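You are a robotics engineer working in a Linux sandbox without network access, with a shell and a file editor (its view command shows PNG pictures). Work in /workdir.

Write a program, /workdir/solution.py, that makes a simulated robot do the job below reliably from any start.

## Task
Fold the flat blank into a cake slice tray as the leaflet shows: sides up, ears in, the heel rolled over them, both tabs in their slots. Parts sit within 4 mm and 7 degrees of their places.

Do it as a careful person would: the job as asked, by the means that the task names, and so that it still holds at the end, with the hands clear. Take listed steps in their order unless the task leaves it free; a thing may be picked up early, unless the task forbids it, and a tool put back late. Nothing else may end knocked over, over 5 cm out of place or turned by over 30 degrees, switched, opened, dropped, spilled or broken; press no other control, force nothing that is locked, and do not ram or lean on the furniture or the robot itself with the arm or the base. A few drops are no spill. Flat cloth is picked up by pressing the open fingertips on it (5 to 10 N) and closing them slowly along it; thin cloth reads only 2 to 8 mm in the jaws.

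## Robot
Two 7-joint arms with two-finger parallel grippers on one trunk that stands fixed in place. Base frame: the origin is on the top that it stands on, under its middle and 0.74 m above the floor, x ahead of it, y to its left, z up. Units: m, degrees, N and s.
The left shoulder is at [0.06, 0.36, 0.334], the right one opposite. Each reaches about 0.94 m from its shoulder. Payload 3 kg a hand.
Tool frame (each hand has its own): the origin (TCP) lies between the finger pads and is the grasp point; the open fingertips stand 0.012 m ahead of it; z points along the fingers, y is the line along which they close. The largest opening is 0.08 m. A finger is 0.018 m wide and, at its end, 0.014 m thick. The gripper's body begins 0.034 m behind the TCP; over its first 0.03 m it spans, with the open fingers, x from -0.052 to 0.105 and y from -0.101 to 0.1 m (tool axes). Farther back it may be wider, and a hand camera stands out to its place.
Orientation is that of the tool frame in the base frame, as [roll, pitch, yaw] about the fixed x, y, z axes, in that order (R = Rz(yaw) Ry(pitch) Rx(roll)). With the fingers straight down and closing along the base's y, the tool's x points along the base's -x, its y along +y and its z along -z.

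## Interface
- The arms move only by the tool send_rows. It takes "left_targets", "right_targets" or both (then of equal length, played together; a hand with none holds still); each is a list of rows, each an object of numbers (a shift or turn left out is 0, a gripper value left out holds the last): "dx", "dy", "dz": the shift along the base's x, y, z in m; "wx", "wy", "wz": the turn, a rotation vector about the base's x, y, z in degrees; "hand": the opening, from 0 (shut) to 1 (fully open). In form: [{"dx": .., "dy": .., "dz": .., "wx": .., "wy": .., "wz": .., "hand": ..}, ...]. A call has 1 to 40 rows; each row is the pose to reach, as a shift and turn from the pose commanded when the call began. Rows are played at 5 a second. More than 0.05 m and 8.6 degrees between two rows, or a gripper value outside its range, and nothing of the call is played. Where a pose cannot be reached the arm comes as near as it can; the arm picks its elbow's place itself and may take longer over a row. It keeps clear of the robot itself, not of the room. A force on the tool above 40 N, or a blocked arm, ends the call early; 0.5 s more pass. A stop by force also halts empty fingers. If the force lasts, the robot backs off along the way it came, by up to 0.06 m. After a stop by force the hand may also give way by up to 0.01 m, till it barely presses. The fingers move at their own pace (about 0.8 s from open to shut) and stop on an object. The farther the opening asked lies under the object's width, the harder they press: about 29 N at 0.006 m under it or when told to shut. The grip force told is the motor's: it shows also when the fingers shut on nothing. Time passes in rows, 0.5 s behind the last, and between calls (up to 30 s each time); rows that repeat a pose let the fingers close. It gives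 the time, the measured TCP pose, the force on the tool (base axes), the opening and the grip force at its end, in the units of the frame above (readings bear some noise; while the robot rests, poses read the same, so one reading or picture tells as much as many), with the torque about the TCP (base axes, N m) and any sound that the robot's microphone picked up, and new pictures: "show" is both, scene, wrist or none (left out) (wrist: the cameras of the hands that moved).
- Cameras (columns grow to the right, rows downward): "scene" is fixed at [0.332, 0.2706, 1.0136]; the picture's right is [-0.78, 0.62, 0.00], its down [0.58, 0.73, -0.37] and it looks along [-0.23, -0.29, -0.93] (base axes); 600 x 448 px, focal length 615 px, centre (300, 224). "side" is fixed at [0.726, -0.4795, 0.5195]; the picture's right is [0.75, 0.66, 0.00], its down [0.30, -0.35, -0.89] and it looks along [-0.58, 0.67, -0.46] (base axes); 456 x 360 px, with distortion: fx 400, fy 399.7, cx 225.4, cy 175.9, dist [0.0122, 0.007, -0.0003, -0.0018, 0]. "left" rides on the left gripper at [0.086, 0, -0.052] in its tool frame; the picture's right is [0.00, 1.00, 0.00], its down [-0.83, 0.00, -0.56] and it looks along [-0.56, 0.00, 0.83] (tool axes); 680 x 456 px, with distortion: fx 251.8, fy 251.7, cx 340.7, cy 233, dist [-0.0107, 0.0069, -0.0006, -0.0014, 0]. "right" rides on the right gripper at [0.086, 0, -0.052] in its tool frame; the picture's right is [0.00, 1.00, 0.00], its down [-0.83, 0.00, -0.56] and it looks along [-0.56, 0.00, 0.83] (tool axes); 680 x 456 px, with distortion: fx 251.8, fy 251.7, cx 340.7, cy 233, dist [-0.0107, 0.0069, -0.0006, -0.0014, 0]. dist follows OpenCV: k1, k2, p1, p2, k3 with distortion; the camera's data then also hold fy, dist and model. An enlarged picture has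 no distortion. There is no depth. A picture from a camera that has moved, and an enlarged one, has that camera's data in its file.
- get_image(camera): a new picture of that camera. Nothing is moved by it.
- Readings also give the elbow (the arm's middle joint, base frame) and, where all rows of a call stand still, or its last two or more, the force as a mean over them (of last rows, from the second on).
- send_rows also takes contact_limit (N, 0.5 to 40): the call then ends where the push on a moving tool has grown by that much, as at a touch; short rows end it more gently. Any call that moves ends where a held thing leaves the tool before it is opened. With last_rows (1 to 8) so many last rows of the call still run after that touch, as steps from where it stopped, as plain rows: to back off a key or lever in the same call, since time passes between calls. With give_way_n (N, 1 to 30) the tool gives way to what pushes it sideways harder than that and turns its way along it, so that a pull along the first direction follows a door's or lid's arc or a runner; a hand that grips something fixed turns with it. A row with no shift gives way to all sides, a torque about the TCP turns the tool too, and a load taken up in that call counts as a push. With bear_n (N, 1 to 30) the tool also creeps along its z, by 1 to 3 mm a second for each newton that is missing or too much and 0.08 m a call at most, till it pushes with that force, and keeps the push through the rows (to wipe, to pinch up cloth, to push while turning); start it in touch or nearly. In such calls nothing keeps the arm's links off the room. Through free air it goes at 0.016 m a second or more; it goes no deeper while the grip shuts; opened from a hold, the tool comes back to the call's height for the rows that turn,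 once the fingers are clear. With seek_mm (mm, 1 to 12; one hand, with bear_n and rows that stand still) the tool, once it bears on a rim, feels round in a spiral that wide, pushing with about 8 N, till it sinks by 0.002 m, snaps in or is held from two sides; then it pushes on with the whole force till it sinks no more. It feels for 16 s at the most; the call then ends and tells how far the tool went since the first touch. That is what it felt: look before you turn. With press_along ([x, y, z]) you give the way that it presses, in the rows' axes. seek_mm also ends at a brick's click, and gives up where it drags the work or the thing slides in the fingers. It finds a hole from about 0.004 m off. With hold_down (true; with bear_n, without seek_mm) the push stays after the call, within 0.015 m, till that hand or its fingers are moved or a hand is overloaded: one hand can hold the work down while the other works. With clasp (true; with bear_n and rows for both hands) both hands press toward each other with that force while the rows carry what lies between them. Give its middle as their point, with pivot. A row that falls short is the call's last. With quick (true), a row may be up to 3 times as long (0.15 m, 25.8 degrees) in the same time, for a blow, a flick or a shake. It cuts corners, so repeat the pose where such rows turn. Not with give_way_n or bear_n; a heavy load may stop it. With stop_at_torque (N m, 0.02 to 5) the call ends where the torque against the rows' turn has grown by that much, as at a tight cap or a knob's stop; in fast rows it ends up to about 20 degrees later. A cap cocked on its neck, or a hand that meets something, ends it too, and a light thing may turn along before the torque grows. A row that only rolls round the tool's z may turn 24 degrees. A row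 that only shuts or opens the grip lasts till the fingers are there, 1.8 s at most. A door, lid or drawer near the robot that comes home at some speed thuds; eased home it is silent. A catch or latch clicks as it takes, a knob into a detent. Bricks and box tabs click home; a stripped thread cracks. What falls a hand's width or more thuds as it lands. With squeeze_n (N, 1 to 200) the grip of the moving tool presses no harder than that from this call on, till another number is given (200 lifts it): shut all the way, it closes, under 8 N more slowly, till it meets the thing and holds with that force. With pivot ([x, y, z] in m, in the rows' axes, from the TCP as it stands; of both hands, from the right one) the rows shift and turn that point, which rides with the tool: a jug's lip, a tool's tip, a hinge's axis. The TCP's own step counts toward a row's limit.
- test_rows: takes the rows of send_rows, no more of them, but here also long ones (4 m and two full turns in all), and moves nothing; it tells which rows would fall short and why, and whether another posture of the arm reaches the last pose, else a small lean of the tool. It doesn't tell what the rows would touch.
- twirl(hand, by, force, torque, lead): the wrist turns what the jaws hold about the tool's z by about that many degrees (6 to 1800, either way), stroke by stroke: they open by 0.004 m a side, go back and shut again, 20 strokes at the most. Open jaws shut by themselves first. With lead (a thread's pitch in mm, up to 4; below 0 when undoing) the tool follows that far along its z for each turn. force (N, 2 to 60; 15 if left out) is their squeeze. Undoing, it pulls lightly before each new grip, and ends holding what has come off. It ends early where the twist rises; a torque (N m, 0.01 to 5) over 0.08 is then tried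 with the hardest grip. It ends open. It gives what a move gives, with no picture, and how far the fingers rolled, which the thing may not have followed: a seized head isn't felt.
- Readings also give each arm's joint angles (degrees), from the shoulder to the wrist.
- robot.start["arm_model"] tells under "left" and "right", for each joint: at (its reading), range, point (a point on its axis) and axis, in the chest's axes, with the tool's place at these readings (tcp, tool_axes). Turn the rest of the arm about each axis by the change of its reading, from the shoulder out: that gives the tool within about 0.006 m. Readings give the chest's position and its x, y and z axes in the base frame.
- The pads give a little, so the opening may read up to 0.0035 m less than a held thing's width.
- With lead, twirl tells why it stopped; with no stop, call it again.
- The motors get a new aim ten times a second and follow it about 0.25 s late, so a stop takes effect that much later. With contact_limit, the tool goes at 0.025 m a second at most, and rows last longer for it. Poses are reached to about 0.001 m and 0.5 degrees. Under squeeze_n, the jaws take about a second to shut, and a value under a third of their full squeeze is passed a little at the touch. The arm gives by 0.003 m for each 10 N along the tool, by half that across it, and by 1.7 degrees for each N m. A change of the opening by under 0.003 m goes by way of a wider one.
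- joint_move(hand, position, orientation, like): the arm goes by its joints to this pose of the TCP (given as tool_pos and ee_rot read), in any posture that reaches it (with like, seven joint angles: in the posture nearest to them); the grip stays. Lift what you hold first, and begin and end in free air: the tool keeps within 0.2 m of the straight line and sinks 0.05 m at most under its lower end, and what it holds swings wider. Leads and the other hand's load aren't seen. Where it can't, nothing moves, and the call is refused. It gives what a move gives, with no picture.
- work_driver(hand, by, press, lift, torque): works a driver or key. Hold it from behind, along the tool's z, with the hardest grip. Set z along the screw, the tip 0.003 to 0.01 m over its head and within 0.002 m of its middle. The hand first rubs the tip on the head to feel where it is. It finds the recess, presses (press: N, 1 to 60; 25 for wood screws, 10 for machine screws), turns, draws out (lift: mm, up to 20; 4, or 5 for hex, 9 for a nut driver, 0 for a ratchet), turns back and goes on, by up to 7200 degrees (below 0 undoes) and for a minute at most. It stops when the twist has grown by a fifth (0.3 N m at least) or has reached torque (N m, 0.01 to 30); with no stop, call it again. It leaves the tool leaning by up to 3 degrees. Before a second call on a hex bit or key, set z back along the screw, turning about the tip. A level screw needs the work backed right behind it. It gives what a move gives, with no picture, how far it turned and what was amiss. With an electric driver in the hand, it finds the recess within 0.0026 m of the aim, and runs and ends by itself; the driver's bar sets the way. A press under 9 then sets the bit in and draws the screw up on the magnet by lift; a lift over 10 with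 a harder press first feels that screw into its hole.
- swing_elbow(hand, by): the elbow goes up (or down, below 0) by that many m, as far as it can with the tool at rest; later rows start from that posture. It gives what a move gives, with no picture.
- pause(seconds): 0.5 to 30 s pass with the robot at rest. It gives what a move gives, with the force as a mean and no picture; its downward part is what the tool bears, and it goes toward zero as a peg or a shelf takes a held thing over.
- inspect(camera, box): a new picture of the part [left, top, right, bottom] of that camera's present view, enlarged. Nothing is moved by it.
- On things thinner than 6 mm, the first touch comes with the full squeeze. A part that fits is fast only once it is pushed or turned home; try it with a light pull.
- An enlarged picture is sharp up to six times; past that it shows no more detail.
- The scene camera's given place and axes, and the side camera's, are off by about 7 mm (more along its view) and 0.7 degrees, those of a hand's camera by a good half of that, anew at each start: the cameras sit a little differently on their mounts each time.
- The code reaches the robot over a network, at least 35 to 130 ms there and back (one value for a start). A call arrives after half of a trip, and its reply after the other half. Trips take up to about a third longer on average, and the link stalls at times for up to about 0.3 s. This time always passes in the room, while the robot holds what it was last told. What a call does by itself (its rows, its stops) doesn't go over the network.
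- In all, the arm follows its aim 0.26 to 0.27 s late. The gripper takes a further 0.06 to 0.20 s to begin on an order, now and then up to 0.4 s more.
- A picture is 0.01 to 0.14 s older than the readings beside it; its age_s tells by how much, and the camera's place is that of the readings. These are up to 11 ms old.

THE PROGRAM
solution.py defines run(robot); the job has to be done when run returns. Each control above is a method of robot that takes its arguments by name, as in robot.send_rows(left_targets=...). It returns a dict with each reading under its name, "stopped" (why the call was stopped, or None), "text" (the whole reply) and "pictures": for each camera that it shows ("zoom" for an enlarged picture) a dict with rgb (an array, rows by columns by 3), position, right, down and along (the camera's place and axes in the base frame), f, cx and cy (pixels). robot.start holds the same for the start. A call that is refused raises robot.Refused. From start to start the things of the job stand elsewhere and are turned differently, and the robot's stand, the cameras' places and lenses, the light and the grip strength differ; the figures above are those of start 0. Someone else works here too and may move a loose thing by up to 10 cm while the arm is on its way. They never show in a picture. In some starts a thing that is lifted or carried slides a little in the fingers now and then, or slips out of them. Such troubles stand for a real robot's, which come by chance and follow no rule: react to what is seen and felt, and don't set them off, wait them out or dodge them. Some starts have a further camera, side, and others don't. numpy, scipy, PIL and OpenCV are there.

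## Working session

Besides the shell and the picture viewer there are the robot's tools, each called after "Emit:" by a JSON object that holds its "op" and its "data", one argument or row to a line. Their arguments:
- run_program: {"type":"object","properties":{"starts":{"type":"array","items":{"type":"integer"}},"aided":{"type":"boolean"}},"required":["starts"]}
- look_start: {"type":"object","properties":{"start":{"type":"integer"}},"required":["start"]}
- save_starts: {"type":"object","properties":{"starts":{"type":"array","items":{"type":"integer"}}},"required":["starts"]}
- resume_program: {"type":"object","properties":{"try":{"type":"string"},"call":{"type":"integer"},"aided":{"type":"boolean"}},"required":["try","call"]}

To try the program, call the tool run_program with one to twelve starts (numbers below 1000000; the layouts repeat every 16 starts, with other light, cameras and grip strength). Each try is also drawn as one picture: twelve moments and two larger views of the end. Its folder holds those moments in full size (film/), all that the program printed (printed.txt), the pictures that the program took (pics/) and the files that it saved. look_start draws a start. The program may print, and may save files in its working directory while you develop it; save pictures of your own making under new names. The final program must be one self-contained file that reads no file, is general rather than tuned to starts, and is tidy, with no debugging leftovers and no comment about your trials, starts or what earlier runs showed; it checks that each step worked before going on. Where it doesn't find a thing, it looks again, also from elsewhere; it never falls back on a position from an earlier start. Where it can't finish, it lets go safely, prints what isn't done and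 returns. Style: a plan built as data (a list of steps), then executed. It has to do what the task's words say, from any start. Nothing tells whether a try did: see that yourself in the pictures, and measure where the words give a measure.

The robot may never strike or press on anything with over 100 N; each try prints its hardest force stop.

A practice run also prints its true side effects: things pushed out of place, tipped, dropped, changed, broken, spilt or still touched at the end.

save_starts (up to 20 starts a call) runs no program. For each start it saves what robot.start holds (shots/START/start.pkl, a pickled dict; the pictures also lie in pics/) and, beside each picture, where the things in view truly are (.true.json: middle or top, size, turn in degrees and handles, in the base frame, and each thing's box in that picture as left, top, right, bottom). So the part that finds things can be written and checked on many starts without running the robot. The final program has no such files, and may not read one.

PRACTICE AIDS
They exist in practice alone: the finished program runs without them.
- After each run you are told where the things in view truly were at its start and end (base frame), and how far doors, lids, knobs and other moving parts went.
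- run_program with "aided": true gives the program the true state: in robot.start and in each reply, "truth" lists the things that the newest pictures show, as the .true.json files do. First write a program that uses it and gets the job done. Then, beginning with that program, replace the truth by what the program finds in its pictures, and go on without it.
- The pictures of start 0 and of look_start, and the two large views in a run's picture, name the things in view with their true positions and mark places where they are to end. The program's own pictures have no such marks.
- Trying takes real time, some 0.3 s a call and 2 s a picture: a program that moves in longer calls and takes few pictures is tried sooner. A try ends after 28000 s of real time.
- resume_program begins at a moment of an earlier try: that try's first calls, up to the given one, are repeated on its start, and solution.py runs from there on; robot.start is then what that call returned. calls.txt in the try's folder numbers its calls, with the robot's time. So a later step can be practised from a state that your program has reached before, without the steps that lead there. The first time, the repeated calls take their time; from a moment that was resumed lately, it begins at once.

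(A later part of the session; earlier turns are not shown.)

Emit:
{"op": "run_program", "data": {
  "starts": [7]
}}

```text
start 7: the program ran to its end; ended at 361 s after 277 calls; force stops 2, the hardest at 40 N; side effects: none; picture: runs/040_start7/film.png
truly, at the start (base frame, m): cake slice blank middle [0.293, -0.001, 0.001], turned -148.0 degrees; leaflet middle [0.514, -0.135, 0.133], turned -88.0 degrees; cake slice blank left side middle [0.347, 0.021, 0.001], turned to -0.0 degrees (shut 90.0, open 0.0); cake slice blank right side middle [0.249, -0.041, 0.001], turned to -0.0 degrees (shut 90.0, open 0.0)
truly, at the end (base frame, m): cake slice blank middle [0.294, 0.0, 0.001], turned -147.0 degrees; cake slice blank heel wall middle [0.23, 0.1, 0.001], turned to 0.0 degrees (shut 90.0, open 0.0); cake slice blank wall top middle [0.213, 0.127, 0.001], turned to 0.2 degrees (shut 90.0, open 0.0); cake slice blank inner wall middle [0.196, 0.152, 0.001], turned to 0.1 degrees (shut 90.0, open 0.0); cake slice blank left ear middle [0.317, 0.132, 0.001], turned to 0.3 degrees (shut 107.0, open 0.0); cake slice blank right ear middle [0.164, 0.034, 0.001], turned to 0.4 degrees (shut 107.0, open 0.0); cake slice blank left side middle [0.348, 0.023, 0.001], turned to 0.0 degrees (shut 90.0, open 0.0); cake slice blank right side middle [0.251, -0.039, 0.001], turned to 0.0 degrees (shut 90.0, open 0.0); leaflet middle [0.514, -0.135, 0.133], turned -88.0 degrees
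truly, parts that move: cake slice blank left side turns from 90 (shut) to 0 (open) degrees: -0 at the start, -0 to 0.3 on the way, 0 at the end; cake slice blank right side turns from 90 (shut) to 0 (open) degrees: -0 at the start, -0 to 0.2 on the way, 0 at the end; cake slice blank left ear turns from 107 (shut) to 0 (open) degrees: -0 at the start, -0 to 0.4 on the way, 0.3 at the end; cake slice blank inner wall turns from 90 (shut) to 0 (open) degrees: -0 at the start, -0 to 0.1 on the way, 0.1 at the end; cake slice blank wall top turns from 90 (shut) to 0 (open) degrees: -0 at the start, -0 to 0.2 on the way, 0.2 at the end; cake slice blank heel wall turns from 90 (shut) to 0 (open) degrees: -0 at the start, -0 to 0.3 on the way, 0 at the end; cake slice blank right ear turns from 107 (shut) to 0 (open) degrees: -0 at the start, -0 to 0.4 on the way, 0.4 at the end
rd 0.74 6 
[60] find_card [  0.212   0.082 301.333] score 0.54
R N3 pos pitch 0 step 3.0 f 4>2 hand [53.  4.] 1 card 0.44 -0 
R N5 pos pitch 0 step 3.0 f 6>7 hand [-25.  -1.] 1 card 0.85 2 
R N5 pos pitch 0 step 3.0 f 7>7 hand [ -4. -48.] -23 card 0.56 -11 
R N5 pos pitch 0 step 3.0 f 7>11 hand [-8. 29.] 10 card 0.92 9 
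R N5 pos pitch 0 step 3.0 f 6>8 hand [57.  4.] 2 card 0.58 1 
  [98] send r n4 p 2.9 -2.4 2.2 F -0.4 -1.3 0.4 g 80.2 STOP stopped in row 2 (right hand): the force on the tool passed its limit at 40 N (the readings are from after the stop); the commanded pose is now the measured one
R N5 pos pitch 0 step 8.0 f 5>0 hand [-3. -1.] -0 card 1.05 -0 STOP in row 2 (
R N5 pos pitch 0 step 8.0 f 6>4 hand [-29. -50.] -21 card 0.44 -7 
R N5 pos pitch 0 step 8.0 f 5>6 hand [-17.  23.] 8 card 0.82 7 
  [120] send r n7 p 10.2 11.1 2.1 F 0.9 0.1 0.5 g 80.2 STOP stopped in row 4 (right hand): the force on the tool passed its limit at 40 N (the readings are from after the stop); the commanded pose is now the measured one
R N5 pos pitch 0 step 8.0 f 6>0 hand [11.  1.] 0 card 0.48 -0 STOP in row 4 (
R N5 bear pitch 15 step 3.0 f 6>3 hand [-7.  4.] 1 card 1.00 1 
R N5 bear pitch 15 step 3.0 f 7>6 hand [  0. -49.] -22 card 0.97 -20 
R N5 bear pitch 15 step 3.0 f 8>4 hand [ 1. 48.] 20 card 0.97 19 
R N5 bear pitch 15 step 3.0 f 4>5 hand [54.  1.] 1 card 1.01 0 
R N5 pos pitch 15 step 3.0 f 6>6 hand [-55.   1.] 0 card 1.03 1 
R N5 pos pitch 15 step 3.0 f 6>4 hand [  1. -50.] -22 card 0.99 -21 
R N5 pos pitch 15 step 3.0 f 6>7 hand [ 1. 49.] 21 card 1.00 21 
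R N5 pos pitch 15 step 3.0 f 6>7 hand [55.  0.] 0 card 0.99 -0 
[193] find_card [  0.206   0.092 301.333] score 0.45
R N5 pos pitch -15 step 3.0 f 6>6 hand [-54.  -1.] 0 card 0.71 0 
R N5 pos pitch -15 step 3.0 f 6>6 hand [-15. -56.] -22 card 0.73 -13 
R N5 pos pitch -15 step 3.0 f 5>5 hand [-10.  35.] 13 card 0.80 9 
R N5 pos pitch -15 step 3.0 f 6>8 hand [55.  7.] 5 card 0.72 2 
R N10 pos pitch 0 step 1.5 f 10>8 hand [-41.   1.] 2 card 0.92 2 
R N10 pos pitch 0 step 1.5 f 9>8 hand [ -3. -48.] -21 card 0.71 -16 
R N10 pos pitch 0 step 1.5 f 9>12 hand [-8. 34.] 16 card 1.00 15 
R N10 pos pitch 0 step 1.5 f 10>11 hand [55.  3.] 1 card 0.76 1 
R N10 pos pitch 15 step 3.0 f 10>10 hand [-41.   1.] 0 card 1.06 1 
R N10 pos pitch 15 step 3.0 f 11>9 hand [  2. -45.] -22 card 1.01 -21 
R N10 pos pitch 15 step 3.0 f 10>11 hand [-0. 48.] 21 card 1.00 20 
R N10 pos pitch 15 step 3.0 f 10>11 hand [53.  1.] 1 card 1.03 1
```

```bash
cd /workdir && grep -v "STOP stopped" runs/040*/printed.txt | cut -c1-150 | tail -50
```

```text
[2] leaflet [ 0.424 -0.126] 1 score 0.97
[2] find_card [  0.253   0.086 302.   ] score 0.96
[2] find_card [  0.253   0.086 302.   ] score 0.96
R N3 bear pitch 0 step 3.0 f 3>2 hand [-54.  -0.] -0 card 0.82 1 
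R N3 bear pitch 0 step 3.0 f 3>-0 hand [-11. -50.] -23 card 0.37 -7 
R N3 bear pitch 0 step 3.0 f 3>3 hand [-11.  19.] 6 card 0.72 5 
[32] find_card [  0.211   0.081 300.   ] score 0.54
R N3 bear pitch 0 step 3.0 f 3>4 hand [52.  6.] 1 card 0.38 -0 
R N3 pos pitch 0 step 3.0 f 3>4 hand [-22.   1.] 2 card 0.59 1 
R N3 pos pitch 0 step 3.0 f 2>4 hand [ -9. -50.] -22 card 0.32 -7 
R N3 pos pitch 0 step 3.0 f 3>4 hand [-10.  17.] 7 card 0.74 6 
[60] find_card [  0.212   0.082 301.333] score 0.54
R N3 pos pitch 0 step 3.0 f 4>2 hand [53.  4.] 1 card 0.44 -0 
R N5 pos pitch 0 step 3.0 f 6>7 hand [-25.  -1.] 1 card 0.85 2 
R N5 pos pitch 0 step 3.0 f 7>7 hand [ -4. -48.] -23 card 0.56 -11 
R N5 pos pitch 0 step 3.0 f 7>11 hand [-8. 29.] 10 card 0.92 9 
R N5 pos pitch 0 step 3.0 f 6>8 hand [57.  4.] 2 card 0.58 1 
R N5 pos pitch 0 step 8.0 f 5>0 hand [-3. -1.] -0 card 1.05 -0 STOP in row 2 (
R N5 pos pitch 0 step 8.0 f 6>4 hand [-29. -50.] -21 card 0.44 -7 
R N5 pos pitch 0 step 8.0 f 5>6 hand [-17.  23.] 8 card 0.82 7 
R N5 pos pitch 0 step 8.0 f 6>0 hand [11.  1.] 0 card 0.48 -0 STOP in row 4 (
R N5 bear pitch 15 step 3.0 f 6>3 hand [-7.  4.] 1 card 1.00 1 
R N5 bear pitch 15 step 3.0 f 7>6 hand [  0. -49.] -22 card 0.97 -20 
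R N5 bear pitch 15 step 3.0 f 8>4 hand [ 1. 48.] 20 card 0.97 19 
R N5 bear pitch 15 step 3.0 f 4>5 hand [54.  1.] 1 card 1.01 0 
R N5 pos pitch 15 step 3.0 f 6>6 hand [-55.   1.] 0 card 1.03 1 
R N5 pos pitch 15 step 3.0 f 6>4 hand [  1. -50.] -22 card 0.99 -21 
R N5 pos pitch 15 step 3.0 f 6>7 hand [ 1. 49.] 21 card 1.00 21 
R N5 pos pitch 15 step 3.0 f 6>7 hand [55.  0.] 0 card 0.99 -0 
[193] find_card [  0.206   0.092 301.333] score 0.45
R N5 pos pitch -15 step 3.0 f 6>6 hand [-54.  -1.] 0 card 0.71 0 
R N5 pos pitch -15 step 3.0 f 6>6 hand [-15. -56.] -22 card 0.73 -13 
R N5 pos pitch -15 step 3.0 f 5>5 hand [-10.  35.] 13 card 0.80 9 
R N5 pos pitch -15 step 3.0 f 6>8 hand [55.  7.] 5 card 0.72 2 
R N10 pos pitch 0 step 1.5 f 10>8 hand [-41.   1.] 2 card 0.92 2 
R N10 pos pitch 0 step 1.5 f 9>8 hand [ -3. -48.] -21 card 0.71 -16 
R N10 pos pitch 0 step 1.5 f 9>12 hand [-8. 34.] 16 card 1.00 15 
R N10 pos pitch 0 step 1.5 f 10>11 hand [55.  3.] 1 card 0.76 1 
R N10 pos pitch 15 step 3.0 f 10>10 hand [-41.   1.] 0 card 1.06 1 
R N10 pos pitch 15 step 3.0 f 11>9 hand [  2. -45.] -22 card 1.01 -21 
R N10 pos pitch 15 step 3.0 f 10>11 hand [-0. 48.] 21 card 1.00 20 
R N10 pos pitch 15 step 3.0 f 10>11 hand [53.  1.] 1 card 1.03 1 
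```

```bash
cd /workdir && wc -l src/*.py dev/*.py && cat dev/build.sh
```

```text
    87 src/a_geometry.py
   179 src/b_arm.py
    86 src/c_card.py
   167 src/d_vision.py
    65 src/e_hands.py
   171 src/f_plan.py
   110 src/g_rig.py
   310 src/h_job.py
   103 dev/arm.py
     9 dev/base.py
    53 dev/dbg.py
    37 dev/dry.py
    18 dev/e1.py
    27 dev/e10.py
    25 dev/e11.py
    12 dev/e12.py
    20 dev/e13.py
    35 dev/e14.py
    10 dev/e15.py
    31 dev/e16.py
    14 dev/e17.py
    21 dev/e2.py
    25 dev/e20.py
    24 dev/e3.py
    31 dev/e4.py
    14 dev/e5.py
    15 dev/e6.py
     8 dev/e7.py
    16 dev/e8.py
    23 dev/e9.py
    32 dev/geo.py
    31 dev/kin.py
    92 dev/lib.py
    23 dev/m.py
     1 dev/model12.py
    14 dev/rect.py
    22 dev/st1.py
    23 dev/st2.py
    13 dev/st3.py
    35 dev/study.py
    16 dev/top.py
    17 dev/v.py
    73 dev/x.py
  2138 total
#!/bin/bash
cd /workdir; cat src/[a-h]_*.py "$@" > solution.py; python3 -m py_compile solution.py
```

```bash
cd /workdir && cat src/a_geometry.py src/b_arm.py src/c_card.py
```

```text
"""Folds the flat blank into a cake slice tray.

One hand holds the card down while the other lifts and creases each side. Then the tip hand pinches both
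sides upright, and the heel hand turns the ears in, rolls the heel over them and presses the tabs home.
The blank's frame: origin in the middle of the heel crease, u toward the tip, v to the left, z up.
"""
import itertools

import cv2
import numpy as np
from scipy.sparse import coo_matrix
from scipy.sparse.csgraph import dijkstra
from scipy.spatial.transform import Rotation

HANDS = ('left', 'right')
OTHER = {'left': 'right', 'right': 'left'}
X, Y, Z = np.eye(3)


class Trouble(Exception):
    """A step did not come out as it should."""


# ---------------------------------------------------------------- poses

def unit(v):
    return np.asarray(v, float) / np.linalg.norm(v)


def rot(axis, degrees):
    return Rotation.from_rotvec(unit(axis) * np.radians(degrees)).as_matrix()


def pose(p, R=np.eye(3)):
    T = np.eye(4)
    T[:3, :3], T[:3, 3] = R, p
    return T


def flat(x, y, yaw):
    """One pose on the table, or many."""
    T = np.zeros(np.shape(x) + (4, 4)) + np.eye(4)
    c, s = np.cos(np.radians(yaw)), np.sin(np.radians(yaw))
    T[..., 0, 0], T[..., 0, 1], T[..., 1, 0], T[..., 1, 1], T[..., 0, 3], T[..., 1, 3] = c, -s, s, c, x, y
    return T


def grid(*ranges):
    return np.stack(np.meshgrid(*ranges, indexing='ij'), axis=-1).reshape(-1, len(ranges))


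def yaw_of(T):
    return np.degrees(np.arctan2(T[..., 1, 0], T[..., 0, 0]))


def about(point, axis, degrees):
    R = rot(axis, degrees)
    return pose(point - R @ point, R)


def shifted(T, d):
    return pose(d) @ T


def moved(T, points):
    """Points (n, 3) carried by one pose or by each of many."""
    return points @ np.swapaxes(T[..., :3, :3], -1, -2) + T[..., None, :3, 3]


def turn_between(A, B):
    return Rotation.from_matrix(B[:3, :3] @ A[:3, :3].T).as_rotvec()


def distance(A, B):
    return np.linalg.norm(A[:3, 3] - B[:3, 3]), np.degrees(np.linalg.norm(turn_between(A, B)))


def dense(poses, step=.03, turn=8):
    """The straight way through the poses, in steps of at most that length and turn."""
    way = [poses[0]]
    for A, B in zip(poses, poses[1:]):
        d, a = distance(A, B)
        n = max(1, int(np.ceil(max(d / step, a / turn) - 1e-9)))
        way += [pose(A[:3, 3] + (B - A)[:3, 3] * i / n, Rotation.from_rotvec(turn_between(A, B) * i / n).as_matrix() @ A[:3, :3])
                for i in range(1, n + 1)]
    return way


# ---------------------------------------------------------------- the arms and the room

def chain(*capsules):
    """Spheres (x, y, z, r) along capsules (one end, other end, r)."""
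    spheres = []
    for a, b, r in capsules:
        n = int(np.ceil(np.linalg.norm(np.subtract(b, a)) / r)) + 1
        spheres += [[*p, r] for p in np.linspace(a, b, n)]
    return np.array(spheres)


def placed(T, spheres):
    P = moved(T, spheres[:, :3])
    return np.concatenate([P, np.broadcast_to(spheres[:, 3:], P.shape[:-1] + (1,))], axis=-1)


def apart(A, B):
    """Least distance between two sets of spheres, for each leading index."""
    a, b = A[..., :3], B[..., :3]
    square = (a * a).sum(-1)[..., :, None] + (b * b).sum(-1)[..., None, :] - 2 * a @ np.swapaxes(b, -1, -2)
    return (np.sqrt(np.maximum(square, 0)) - A[..., :, None, 3] - B[..., None, :, 3]).min(axis=(-1, -2))


def off_capsules(spheres, capsules):
    least = np.inf
    for a, b, r in capsules:
        d, e = spheres[..., :3] - a, np.subtract(b, a)
        d = d - np.clip(d @ e / (e @ e), 0, 1)[..., None] * e
        least = np.minimum(least, (np.sqrt((d * d).sum(-1)) - spheres[..., 3]).min(-1) - r)
    return least


HAND = chain(((0, 0, -.15), (0, 0, -.135), .045), ((0, -.07, -.128), (0, .07, -.128), .025),
             ((0, -.082, -.056), (0, .082, -.056), .023), ((0, -.08, -.09), (0, .08, -.09), .025),
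             ((-.036, 0, -.06), (-.036, 0, -.072), .02), ((.045, 0, -.088), (.06, 0, -.082), .015),
             ((.089, 0, -.069), (.089, 0, -.069), .02), ((0, -.045, -.005), (0, .045, -.005), .016))
POLE = (((0, 0, .01), (0, 0, .04), .05), ((-.07, 0, .1), (.05, 0, .1), .03),
        ((0, 0, .1), (-.18, 0, .85), .022), ((-.12, 0, .88), (-.08, 0, .88), .06))


class Arm:
    """Kinematics and outline of one arm; q is an array (..., 7) of joint angles in radians."""

    def __init__(self, model, chest, hand):
        self.at = np.radians(model['at'])
        self.lo, self.hi = np.radians(np.array(model['range']).T)
        self.points = np.array(model['point']) + chest
        self.axes = np.array([unit(a) for a in model['axis']])
        self.skew = np.cross(np.eye(3), self.axes[:, None])
        self.tool = pose(np.array(model['tcp']) + chest, Rotation.from_matrix(np.array(model['tool_axes']).T).as_matrix())
        s, (x, y, _) = -1 if hand == 'left' else 1, self.points[0]
        upright = {1: chain(((0, -.065, 0), (0, .065, 0), .06), ((0, 0, .06), (0, 0, .22), .06)),
                   2: chain(((.04, .015 * s, .27), (.0825, .03 * s, .316), .06)),
                   3: chain(((.0825, -.06, .316), (.0825, .06, .316), .055), ((.055, -.02 * s, .35), (0, 0, .42), .056)),
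                   4: chain(((0, .01 * s, .48), (0, .01 * s, .48), .056), ((0, .04 * s, .52), (0, .08 * s, .59), .038),
                            ((0, .085 * s, .62), (0, .08 * s, .7), .046)),
                   5: chain(((0, .04 * s, .7), (0, 0, .7), .05), ((-.044, 0, .7), (-.044, 0, .7), .048),
                            ((-.088, 0, .675), (-.088, 0, .76), .046))}
        zero = self.links(np.zeros(7))
        self.parts = {k: placed(np.linalg.inv(zero[k]) @ pose(self.points[0]), S) for k, S in upright.items()}
        self.parts[6] = placed(self.tool, HAND)
        self.upper, self.wrist = (sum(len(self.parts[k]) for k in range(1, last)) for last in (3, 5))
        self.stand = (((x - .08, y, -.04), (x - .02, y, -.04), .094), ((x - .04, y, .06), (x, y, .06), .075),
                      ((x, y, .08), (x, y, .3), .068))
        self.inward = unit([.5, s, 0])
        self.library = self.gather()

    def links(self, q):
        d = (q - self.at)[..., None, None]
        R = np.eye(3) + np.sin(d) * self.skew + (1 - np.cos(d)) * (self.skew @ self.skew)
        E = np.zeros(q.shape + (4, 4))
        E[..., :3, :3], E[..., 3, 3] = R, 1
        E[..., :3, 3] = self.points - (R @ self.points[..., None])[..., 0]
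        for i in range(1, 7):
            E[..., i, :, :] = E[..., i - 1, :, :] @ E[..., i, :, :]
        return E

    def place(self, q):
        return self.links(q)[..., 6, :, :] @ self.tool

    def spheres(self, q):
        E = self.links(q)
        return np.concatenate([placed(E[..., k, :, :], S) for k, S in self.parts.items()], axis=-2)

    def margin(self, q):
        return np.degrees(np.minimum(q - self.lo, self.hi - q).min(axis=-1))

    def solve(self, q, T, rounds=6):
        """The least joint motion from each q (n, 7) to its pose T, as the rows move the arm, and whether it gets there."""
        q, T = q.copy(), np.broadcast_to(T, (len(q), 4, 4))
        busy = np.arange(len(q))
        for i in range(rounds + 1):
            if not len(busy):
                break
            E = self.links(q[busy])
            C = E[:, 6] @ self.tool
            turn = Rotation.from_matrix(T[busy, :3, :3] @ C[:, :3, :3].transpose(0, 2, 1)).as_rotvec()
            e = np.c_[T[busy, :3, 3] - C[:, :3, 3], turn]
            off = np.linalg.norm(e, axis=1) > 5e-4
            busy, E, C, e = busy[off], E[off], C[off], e[off]
            if i < rounds:
                a = (E[..., :3, :3] @ self.axes[..., None])[..., 0]
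                p = (E[..., :3, :3] @ self.points[..., None])[..., 0] + E[..., :3, 3]
                J = np.concatenate([np.cross(a, C[:, None, :3, 3] - p), a], axis=2)
                d = (J @ np.linalg.solve(J.transpose(0, 2, 1) @ J + 1e-5 * np.eye(6), e[..., None]))[..., 0]
                d *= np.minimum(1, .4 / (np.abs(d).max(axis=1, keepdims=True) + 1e-9))
                q[busy] = np.clip(q[busy] + d, self.lo, self.hi)
        return q, ~np.isin(np.arange(len(q)), busy)

    def gather(self):
        """Clearly different postures with the fingers down near the table, for each distance from the shoulder."""
        library, random = {}, np.random.default_rng(0)
        for d in (.17, .2, .23, .26, .29, .33, .4, .48, .58):
            T = pose(self.points[0] * [1, 1, 0] + self.inward * d + .03 * Z, rot(X, 180))
            seeds = self.lo + (self.hi - self.lo) * random.uniform(.05, .95, (700, 7))
            q, there = self.solve(np.r_[seeds, seeds], np.repeat([T, T @ flat(0, 0, 180)], len(seeds), axis=0), 30)
            q, found = q[there & (q[:, 1] > 0)], []
            ease = np.minimum(q - self.lo, self.hi - q)[:, 1:6].min(axis=1)
            for p in q[np.argsort(-ease)][:np.sum(ease > .05)]:
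                if all(np.abs(p - other)[1:6].max() > .3 for other in found):
                    found.append(p)
            library[d] = np.array(found).reshape(-1, 7)
        return library

    def postures(self, T):
        """Postures that reach the poses T (n, 4, 4): for each the index of its pose, and the postures."""
        def bearing(T):
            d = T[..., :3, 3] - self.points[0]
            return np.arctan2(d[..., 1], d[..., 0])

        radii = np.array(list(self.library))
        nearest = np.abs(np.linalg.norm((T[:, :3, 3] - self.points[0])[:, :2], axis=1)[:, None] - radii).argmin(axis=1)
        owner = np.concatenate([[i] * len(self.library[radii[k]]) for i, k in enumerate(nearest)]).astype(int)
        q = np.vstack([self.library[radii[k]] for k in nearest])
        q[:, 0] += (bearing(T[owner]) - bearing(self.place(q))) * self.axes[0, 2]
        q[:, 6] -= np.radians(yaw_of(T[owner]) - yaw_of(self.place(q))) * np.sign(self.axes[6] @ self.tool[:3, 2])
        q[:, [0, 6]] = (q[:, [0, 6]] + np.pi) % (2 * np.pi) - np.pi
        within = self.margin(q) > -5
        q, there = self.solve(q[within], T[owner[within]])
        return owner[within][there], q[there]


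class Room:
    """What the arms and the card have to keep clear of."""

    LEAFLET = (.21, .193, .265, np.radians(30))     # half width, depth, height, lean
    BOX = np.array([[-.2, -.56], [.56, .56]])       # the arms stay within these x and y

    def __init__(self, arms):
        self.arms = arms
        self.leaflet = None                         # the middle of its front edge, x pointing behind it
        self.table = [-.04, .12]                    # the table reaches at least from and to these x

    def note_on_table(self, P):
        self.table = [min(self.table[0], P[:, 0].min()), max(self.table[1], P[:, 0].max())]

    def on_table(self, P):
        return np.minimum(P[..., 0] - self.table[0], self.table[1] - P[..., 0]).min(-1)

    def off_leaflet(self, S):
        half, depth, height, lean = self.LEAFLET
        if self.leaflet is None:
            return (S[..., 2] - S[..., 3]).min(-1) - height
        P = (S[..., :3] - self.leaflet[:3, 3]) @ self.leaflet[:3, :3]
        face = np.maximum(P @ [-np.cos(lean), 0, np.sin(lean)], np.maximum(P[..., 2] - height, P[..., 0] - depth))
        side = np.abs(P[..., 1]) - half
        return (np.where((face > 0) & (side > 0), np.hypot(face, side), np.maximum(face, side)) - S[..., 3]).min(-1) - .003

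    def clear(self, S, hand=None, box=BOX):
        """Least distance to the fixed things from the spheres of that whole arm, or from any other spheres."""
        walls = (np.minimum(S[..., :2] - box[0], box[1] - S[..., :2]).min(-1) - S[..., 3]).min(-1)
        least = np.minimum(np.minimum(walls + .01, self.off_leaflet(S)), off_capsules(S, POLE))
        for name, arm in self.arms.items():
            least = np.minimum(least, off_capsules(S[..., arm.upper:, :] if name == hand else S, arm.stand))
            if name == hand:
                least = np.minimum(least, apart(S[..., :arm.upper, :], S[..., arm.wrist:, :]))
        return least


# ---------------------------------------------------------------- the card

LENGTH, HALF, WALL, THICK = .175, .056, .06, .002
SLANT = np.degrees(np.arctan2(HALF, LENGTH))
FLAP = .124                                         # from the heel crease to the ends of the tabs
FOLDS = ('left side', 'right side', 'left ear', 'right ear', 'heel wall', 'wall top', 'inner wall')
FOLDED = np.array([90, 90, 90 + SLANT, 90 + SLANT, 90, 90, 90])


def side_frame(k):
    """At the heel's left (k = 1) or right corner: x along the side's crease to the tip, k times y outward."""
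    return flat(0, k * HALF, -k * SLANT)


def cut_panels():
    """The panels of the flat blank: outline, the panel it hangs on, and its crease (a point, an axis)."""
    def outline(points, T=np.eye(4), k=1):
        return moved(T, np.c_[points, np.full(len(points), THICK / 2)] * [1, k, 1])

    def mirrored(*points):
        return outline(list(points) + [(u, -v) for u, v in points[::-1]])

    side = [(0, 0), (np.hypot(LENGTH, HALF), 0), (np.hypot(LENGTH, HALF), WALL), (0, WALL)]
    ear = [(0, .003), (0, .059), (-.026, .059), (-.045, .046), (-.045, .003)]
    panels = [(outline([(0, HALF), (LENGTH, 0), (0, -HALF)]), None, None, None)]
    panels += [(outline(side, side_frame(k), k), 0, [0, k * HALF], k * side_frame(k)[:3, 0]) for k in (1, -1)]
    panels += [(outline(ear, side_frame(k), k), i, [0, k * HALF], side_frame(k)[:3, 1]) for i, k in ((1, 1), (2, -1))]
    panels += [(mirrored((0, HALF), (-WALL, HALF)), 0, [0, 0], Y),
               (mirrored((-WALL, .053), (-.065, .053)), 5, [-WALL, 0], Y),
               (mirrored((-.065, .0515), (-.1215, .036), (-FLAP, .028)), 6, [-.065, 0], Y)]
    return panels


def rim(outline, spacing):
    """Points round a flat convex outline, and at each the direction that points out of it."""
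    points, outward = [], []
    for a, b in zip(outline, np.roll(outline, -1, axis=0)):
        n = int(np.linalg.norm(b - a) / spacing)
        out = unit(np.cross(b - a, np.cross(b - a, outline.mean(axis=0) - a)))
        points += [a + (b - a) * (i + .5) / n for i in range(n)]
        outward += [out] * n
    return np.reshape(points, (-1, 3)), np.reshape(outward, (-1, 3))


PANELS = cut_panels()


class Card:
    """The card's place (x, y, yaw) and the angles of its folds."""

    def __init__(self, place, folds=(0,) * 7):
        self.state = np.r_[place, folds].astype(float)

    @property
    def frame(self):
        return flat(*self.state[:3])

    @property
    def folds(self):
        return self.state[3:]

    def put(self, T):
        self.state[:3] = T[0, 3], T[1, 3], yaw_of(T)

    def panels(self, T=None):
        """The pose of each panel."""
        poses = [self.frame if T is None else T]
        for (_, parent, point, axis), angle in zip(PANELS[1:], self.folds):
            poses.append(poses[parent] @ about(np.r_[point, THICK / 2], axis, angle))
        return np.array(poses)

    def rims(self, spacing):
        """Points round the panels, but not on flat creases, and their outward directions, in the blank's frame."""
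        parts = [(T, *rim(panel[0], spacing)) for T, panel in zip(self.panels(np.eye(4)), PANELS)]
        P, out = np.vstack([moved(T, P) for T, P, _ in parts]), np.vstack([N @ T[:3, :3].T for T, _, N in parts])
        between = P[None] - P[:, None]
        facing = (out @ out.T < -.9) & (np.abs((between * out[:, None]).sum(-1)) < .012)
        free = ~(facing & (np.linalg.norm(between, axis=-1) < spacing)).any(axis=1)
        return P[free], out[free]

    def dots(self):
        """The card's rims and corners as spheres without size, in the blank's frame."""
        P = np.vstack([self.rims(.03)[0]] + [moved(T, panel[0]) for T, panel in zip(self.panels(np.eye(4))[1:], PANELS[1:])])
        return np.c_[P, np.zeros(len(P))]
```

```bash
cd /workdir && cat src/d_vision.py src/e_hands.py
```

```text
# ---------------------------------------------------------------- seeing

class View:
    """A picture, with a map of where it shows the green top; mount is the error of its camera's given place."""

    def __init__(self, picture, mount):
        self.picture, self.mount = picture, mount
        self.camera = pose(picture['position'], np.array([picture[k] for k in ('right', 'down', 'along')]).T)
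        self.rgb = np.asarray(picture['rgb'], np.float32)
        r, g, _ = cv2.split(cv2.GaussianBlur(self.rgb, (0, 0), 1))
        hue = (g - r) / (g + r + 20)
        top = np.median(hue[hue > .07]) if np.mean(hue > .07) > .02 else .2
        self.green = np.clip((hue - top) / .07 + 1.45, 0, 1).astype(np.float32)

    def project(self, P, mount=None):
        """Pixels of the points P; far outside the picture for points that it can't show."""
        mount, p = self.mount if mount is None else mount, self.picture
        C = self.camera @ pose(mount[:3], Rotation.from_rotvec(mount[3:], degrees=True).as_matrix())
        d = (P - C[:3, 3]) @ C[:3, :3]
        x, y = (np.clip(d[..., i] / np.maximum(d[..., 2], 1e-4), -2.5, 2.5) for i in (0, 1))
        k1, k2, p1, p2, k3 = p['dist'] if p.get('dist') is not None else np.zeros(5)
        r = np.minimum(x * x + y * y, 3.5)
        x, y = x * k + 2 * p1 * x * y + p2 * (r + 2 * x * x), y * k + p1 * (r + 2 * y * y) + 2 * p2 * x * y
        return np.stack([p['cx'] - .5 + p['f'] * x, p['cy'] - .5 + (p.get('fy') or p['f']) * y], axis=-1)

    def shows(self, px, border=0):
        return ((px > border) & (px < np.array(self.green.shape[::-1]) - 1 - border)).all(axis=-1)

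    def green_at(self, P):
        """1 where the points P lie on green, 0 where on something else, NaN outside the picture."""
        px = self.project(P)
        shown = self.shows(px)
        i = np.where(shown[..., None], px + .5, 0).astype(int)
        return np.where(shown, self.green[i[..., 1], i[..., 0]], np.nan)

    def silhouette(self, card):
        """Points of the card that lie on its outline in this picture: panel, place in the flat blank, outward normal."""
        mask, poses, found = np.zeros(np.multiply(self.green.shape, 4), np.uint8), card.panels(), []
        faces = np.array([[0, 0, THICK / 2], [0, 0, -THICK / 2]])
        for i, (T, (outline, *_)) in enumerate(zip(poses, PANELS)):
            P, out = rim(outline, .004)
            corners = self.project(moved(T, np.vstack([P + f for f in faces] + [outline + f for f in faces])))
            cv2.fillConvexPoly(mask, cv2.convexHull(np.int32(corners * 4 + 2)), 1)
            for f in faces:
                px = self.project(moved(T, P + f))
                along = self.project(moved(T, P + f + 1e-4 * np.cross(out, Z))) - px
                normal = along[:, ::-1] * [1, -1] / (np.linalg.norm(along, axis=1, keepdims=True) + 1e-9)
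                found += [np.c_[np.full(len(P), i), P + f, px, sign * normal] for sign in (1, -1)]
        found = np.vstack(found)
        found = found[self.shows(found[:, 4:6], 8)]
        for step, covered in ((.6, 0), (2.5, 0), (5, 0), (-1, 1)):
            i = np.int32((found[:, 4:6] + step * found[:, 6:]) * 4 + 2)
            found = found[mask[i[:, 1], i[:, 0]] == covered]
        return found[:, 0].astype(int), found[:, 1:4], found[:, 6:]

    def edges(self, px, normal, reach):
        """From each pixel along its normal, the nearest step from something else out to green: how far, or NaN."""
        def sample(image, offsets):
            at = (px[:, None] + offsets[..., None] * normal[:, None]).astype(np.float32)
            return cv2.remap(image, at[..., 0], at[..., 1], cv2.INTER_LINEAR, borderMode=cv2.BORDER_REPLICATE)

        steps = np.arange(-reach - 2, reach + 2.1, .5)
        g = sample(self.green, steps)
        rising = (g[:, 4:-5] < .5) & (g[:, 5:-4] >= .5) & (g[:, :-9] < .3) & (g[:, 9:] > .7)
        rough = steps[4:-5][np.where(rising, np.abs(steps[4:-5]), np.inf).argmin(axis=1)] + .25
        colour = sample(self.rgb, rough[:, None] + np.arange(-2.5, 2.6, .5))
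        change = colour[:, -1] - colour[:, 0]
        share = ((colour - colour[:, :1]) @ change[..., None])[..., 0] / ((change ** 2).sum(-1)[:, None] + 1e-6)
        fine = rough + 2.75 - .5 * np.clip(share, 0, 1).sum(axis=1)
        return np.where(rising.any(axis=1), np.where(np.abs(fine - rough) < 1.2, fine, rough), np.nan)


def search(views, rims, places, width):
    """Of the places (x, y, yaw), where a thing with these rims best shows against the green: place and score."""
    P, out = rims

    def scores(places, width):
        c, s = np.cos(np.radians(places[:, 2:])), np.sin(np.radians(places[:, 2:]))
        sides = [np.stack(np.broadcast_arrays(places[:, :1] + c * Q[:, 0] - s * Q[:, 1],
                                              places[:, 1:2] + s * Q[:, 0] + c * Q[:, 1], Q[:, 2]), axis=-1)
                 for Q in (P - width * out, P + width * out)]
        inside, outside = (np.array([view.green_at(Q) for view in views]) for Q in sides)
        return np.nan_to_num(outside * (1 - inside)).max(axis=0).mean(axis=1) - np.nan_to_num(inside).max(axis=0).mean(axis=1)

    rough = np.concatenate([scores(part, width) for part in np.array_split(places, len(places) // 3000 + 1)])
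    near = grid(np.linspace(-1, 1, 7) * width, np.linspace(-1, 1, 7) * width, np.linspace(-4, 4, 7))
    places = (places[np.argsort(-rough)[:30], None] + near).reshape(-1, 3)
    fine = (scores(places, width) + scores(places, width / 2) + scores(places, width / 4) / 2) / 2.5
    return places[fine.argmax()], fine.max()


def fit(views, card, doubt, mounts=(), reaches=(14, 7, 3, 2)):
    """Fits the card's state (doubt: how far each entry may be off) and the listed mounts to the outlines in the views.

    Gives the card, what doubt is left, and the length of outline that agrees, in m, for each panel.
    """
    guess = np.r_[card.state, np.zeros(6 * len(mounts))]
    scale = np.r_[doubt, np.tile([.004] * 3 + [.4] * 3, len(mounts))]
    x = (np.r_[(card.state, *mounts)] - guess) / scale

    def unpack(x):
        state = guess + x * scale
        return Card(state[:3], state[3:10]), {id(m): part for m, part in zip(mounts, state[10:].reshape(-1, 6))}

    def pixels(view, poses, fitted, panel, P):
        return view.project(moved(poses[panel], P[:, None])[:, 0], fitted.get(id(view.mount)))

    def misses(x):
        card, fitted = unpack(x)
        poses = card.panels()
        return np.concatenate([((pixels(view, poses, fitted, panel, P) - aim) * normal).sum(axis=1)
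                               for view, panel, P, normal, aim in matches])

    for reach in reaches:
        card, matches = unpack(x)[0], []
        for view in views:
            panel, P, normal = view.silhouette(card)
            if len(P):
                px = pixels(view, card.panels(), {}, panel, P)
                off = view.edges(px, normal, reach)
                matches.append((view, *(a[~np.isnan(off)] for a in (panel, P, normal, px + off[:, None] * normal))))
        if not matches:
            return card, np.array(doubt), np.zeros(len(PANELS))
        for _ in range(4):
            miss = misses(x)
            J = np.column_stack([(misses(x + step) - miss) / 1e-3 for step in 1e-3 * np.eye(len(x))])
            weight = .3 / (1 + (miss / (reach / 3)) ** 2)
            stiffness = J.T @ (weight[:, None] * J) + np.eye(len(x))
            x = x - np.linalg.solve(stiffness, J.T @ (weight * miss) + x)
        for mount in mounts:
            mount[:] = unpack(x)[1][id(mount)]
    agrees = np.concatenate([match[1] for match in matches])[np.abs(misses(x)) < 1.5]
    left = np.sqrt(np.diag(np.linalg.inv(stiffness))) * scale
    return unpack(x)[0], left[:10], .004 * np.bincount(agrees, minlength=len(PANELS))


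def stray(views, card):
    """The share of the card's rim, a little inside of it, where the views show green instead."""
    P, out = card.rims(.008)
    green = np.concatenate([view.green_at(moved(card.frame, P - .004 * out)) for view in views])
    return np.nanmean(green) if np.isfinite(green).any() else 1


def find_card(views, card):
    """Searches each view for the card, folded as it is believed to be: the best place and its score."""
    places = grid(np.arange(-.08, .45, .014), np.arange(-.35, .35, .014), np.arange(0, 360, 6))
    P, out = card.rims(.03)
    middle = P.mean(axis=0) * [1, 1, 0]
    place, score = max((search([view], (P - middle, out), places, .012) for view in views), key=lambda found: found[1])
    T = flat(*place) @ pose(-middle)
    return np.array([T[0, 3], T[1, 3], place[2]]), score


def find_leaflet(views):
    """The pose of the middle of the leaflet's front edge, x pointing behind it, and how well it shows."""
    half, _, _, lean = Room.LEAFLET
    up = np.array([np.sin(lean), 0, np.cos(lean)])
    P = np.array([y * Y for y in np.linspace(.02 - half, half - .02, 16)] +
                 [k * half * Y + h * up for k in (1, -1) for h in np.linspace(.02, .06, 8)])
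    out = np.array([-X] * 16 + [Y] * 8 + [-Y] * 8)
    places = np.r_[grid(np.arange(.2, .6, .016), np.arange(-.35, .35, .016), np.arange(-32, 33, 4)),
                   grid(np.arange(-.3, -.03, .016), np.arange(-.35, .35, .016), np.arange(148, 213, 4))]
    place, score = search(views, (P, out), places, .016)
    return flat(*place), score


# ---------------------------------------------------------------- where the hands go, in the blank's frame

TIP, FINGER, OPEN = .0122, .014, .08                # fingertips ahead of the TCP, a finger's thickness, widest gap
HOVER = .09                                         # height of the fingertips when they are clear of the tray


def fingers(u, v, z, facing, lean=0):
    """The hand with the middle of its fingertips at (u, v, z), its camera toward facing, leaning back from +u."""
    R = rot(Y, -lean) @ rot(Z, facing) @ rot(X, 180)
    return pose(np.array([u, v, z]) - TIP * R[:, 2], R)


def knuckle(u, z, facing, gap=0, lean=0):
    """The hand, closing along u, with the outer edge of its front fingertip at (u, 0, z)."""
    return fingers(*([u, 0, z] - rot(Y, -lean) @ X * (gap / 2 + FINGER)), facing, lean)


def raised(T, z=HOVER):
    return shifted(T, (z + TIP - T[2, 3]) * Z)


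def side_crease(k):
    """On a side's crease near the tip, x pointing across it to the floor of the tray."""
    return side_frame(k) @ flat(np.hypot(LENGTH, HALF) - .02, 0, -90 * k)


def hold_pose(k, facing):
    """Open fingers on the floor and the heel wall, out of the way of side k."""
    return fingers(-.01, -k * .018, THICK, facing, lean=-.5)


def ear_sweep(k, facing, angles):
    """Poses in which the front finger of the open hand has turned the ear by these angles."""
    poses = []
    for t in np.radians(180 - SLANT + np.asarray(angles)):
        along, ahead = np.array([np.cos(t), np.sin(t)]), np.array([-np.sin(t), np.cos(t)])
        u, v = [0, HALF] + .03 * along - (np.abs(ahead) @ [.006, .008] + .002) * ahead
        poses.append(fingers(u - (OPEN + FINGER) / 2, k * v, .042, facing))
    return poses


TIP_GRIP = fingers(.165, 0, .0195, 0)
TIP_ENTRY = fingers(.205, 0, .0195, 0)
TIP_WAY = [raised(TIP_ENTRY), TIP_ENTRY, TIP_GRIP]
DRAG_SPOTS = ([(fingers(u, 0, THICK, facing), 1) for u in (.005, -.0625) for facing in (0, 180)] +
              [(fingers(.07, 0, THICK, facing), .3) for facing in (90, -90)])      # and how well each turns the card


def sides_ways(facing):
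    """The ways of the tip hand and of the heel hand while the sides are creased."""
    tip = [side_crease(k) @ knuckle(u, z, 90 * k) for k in (1, -1)
           for u, z in ((-.065, HOVER), (-.065, 0), (.025, .04), (-.04, .08))]
    return tip, [raised(hold_pose(1, facing)), hold_pose(1, facing), hold_pose(-1, facing)]


def ears_ways(facing):
    left, right = (ear_sweep(k, facing, (-15, 50, 110, 166)) for k in (1, -1))
    return TIP_WAY, [fingers(-.06, 0, HOVER, facing)] + left + right[::-1]


def heel_ways(facing):
    return TIP_WAY, [fingers(-.06, 0, HOVER, facing), knuckle(-.13, 0, facing), knuckle(-.07, .05, facing),
                     knuckle(.045, .075, facing, .055, 15), fingers(.003, 0, .028, facing)]
```

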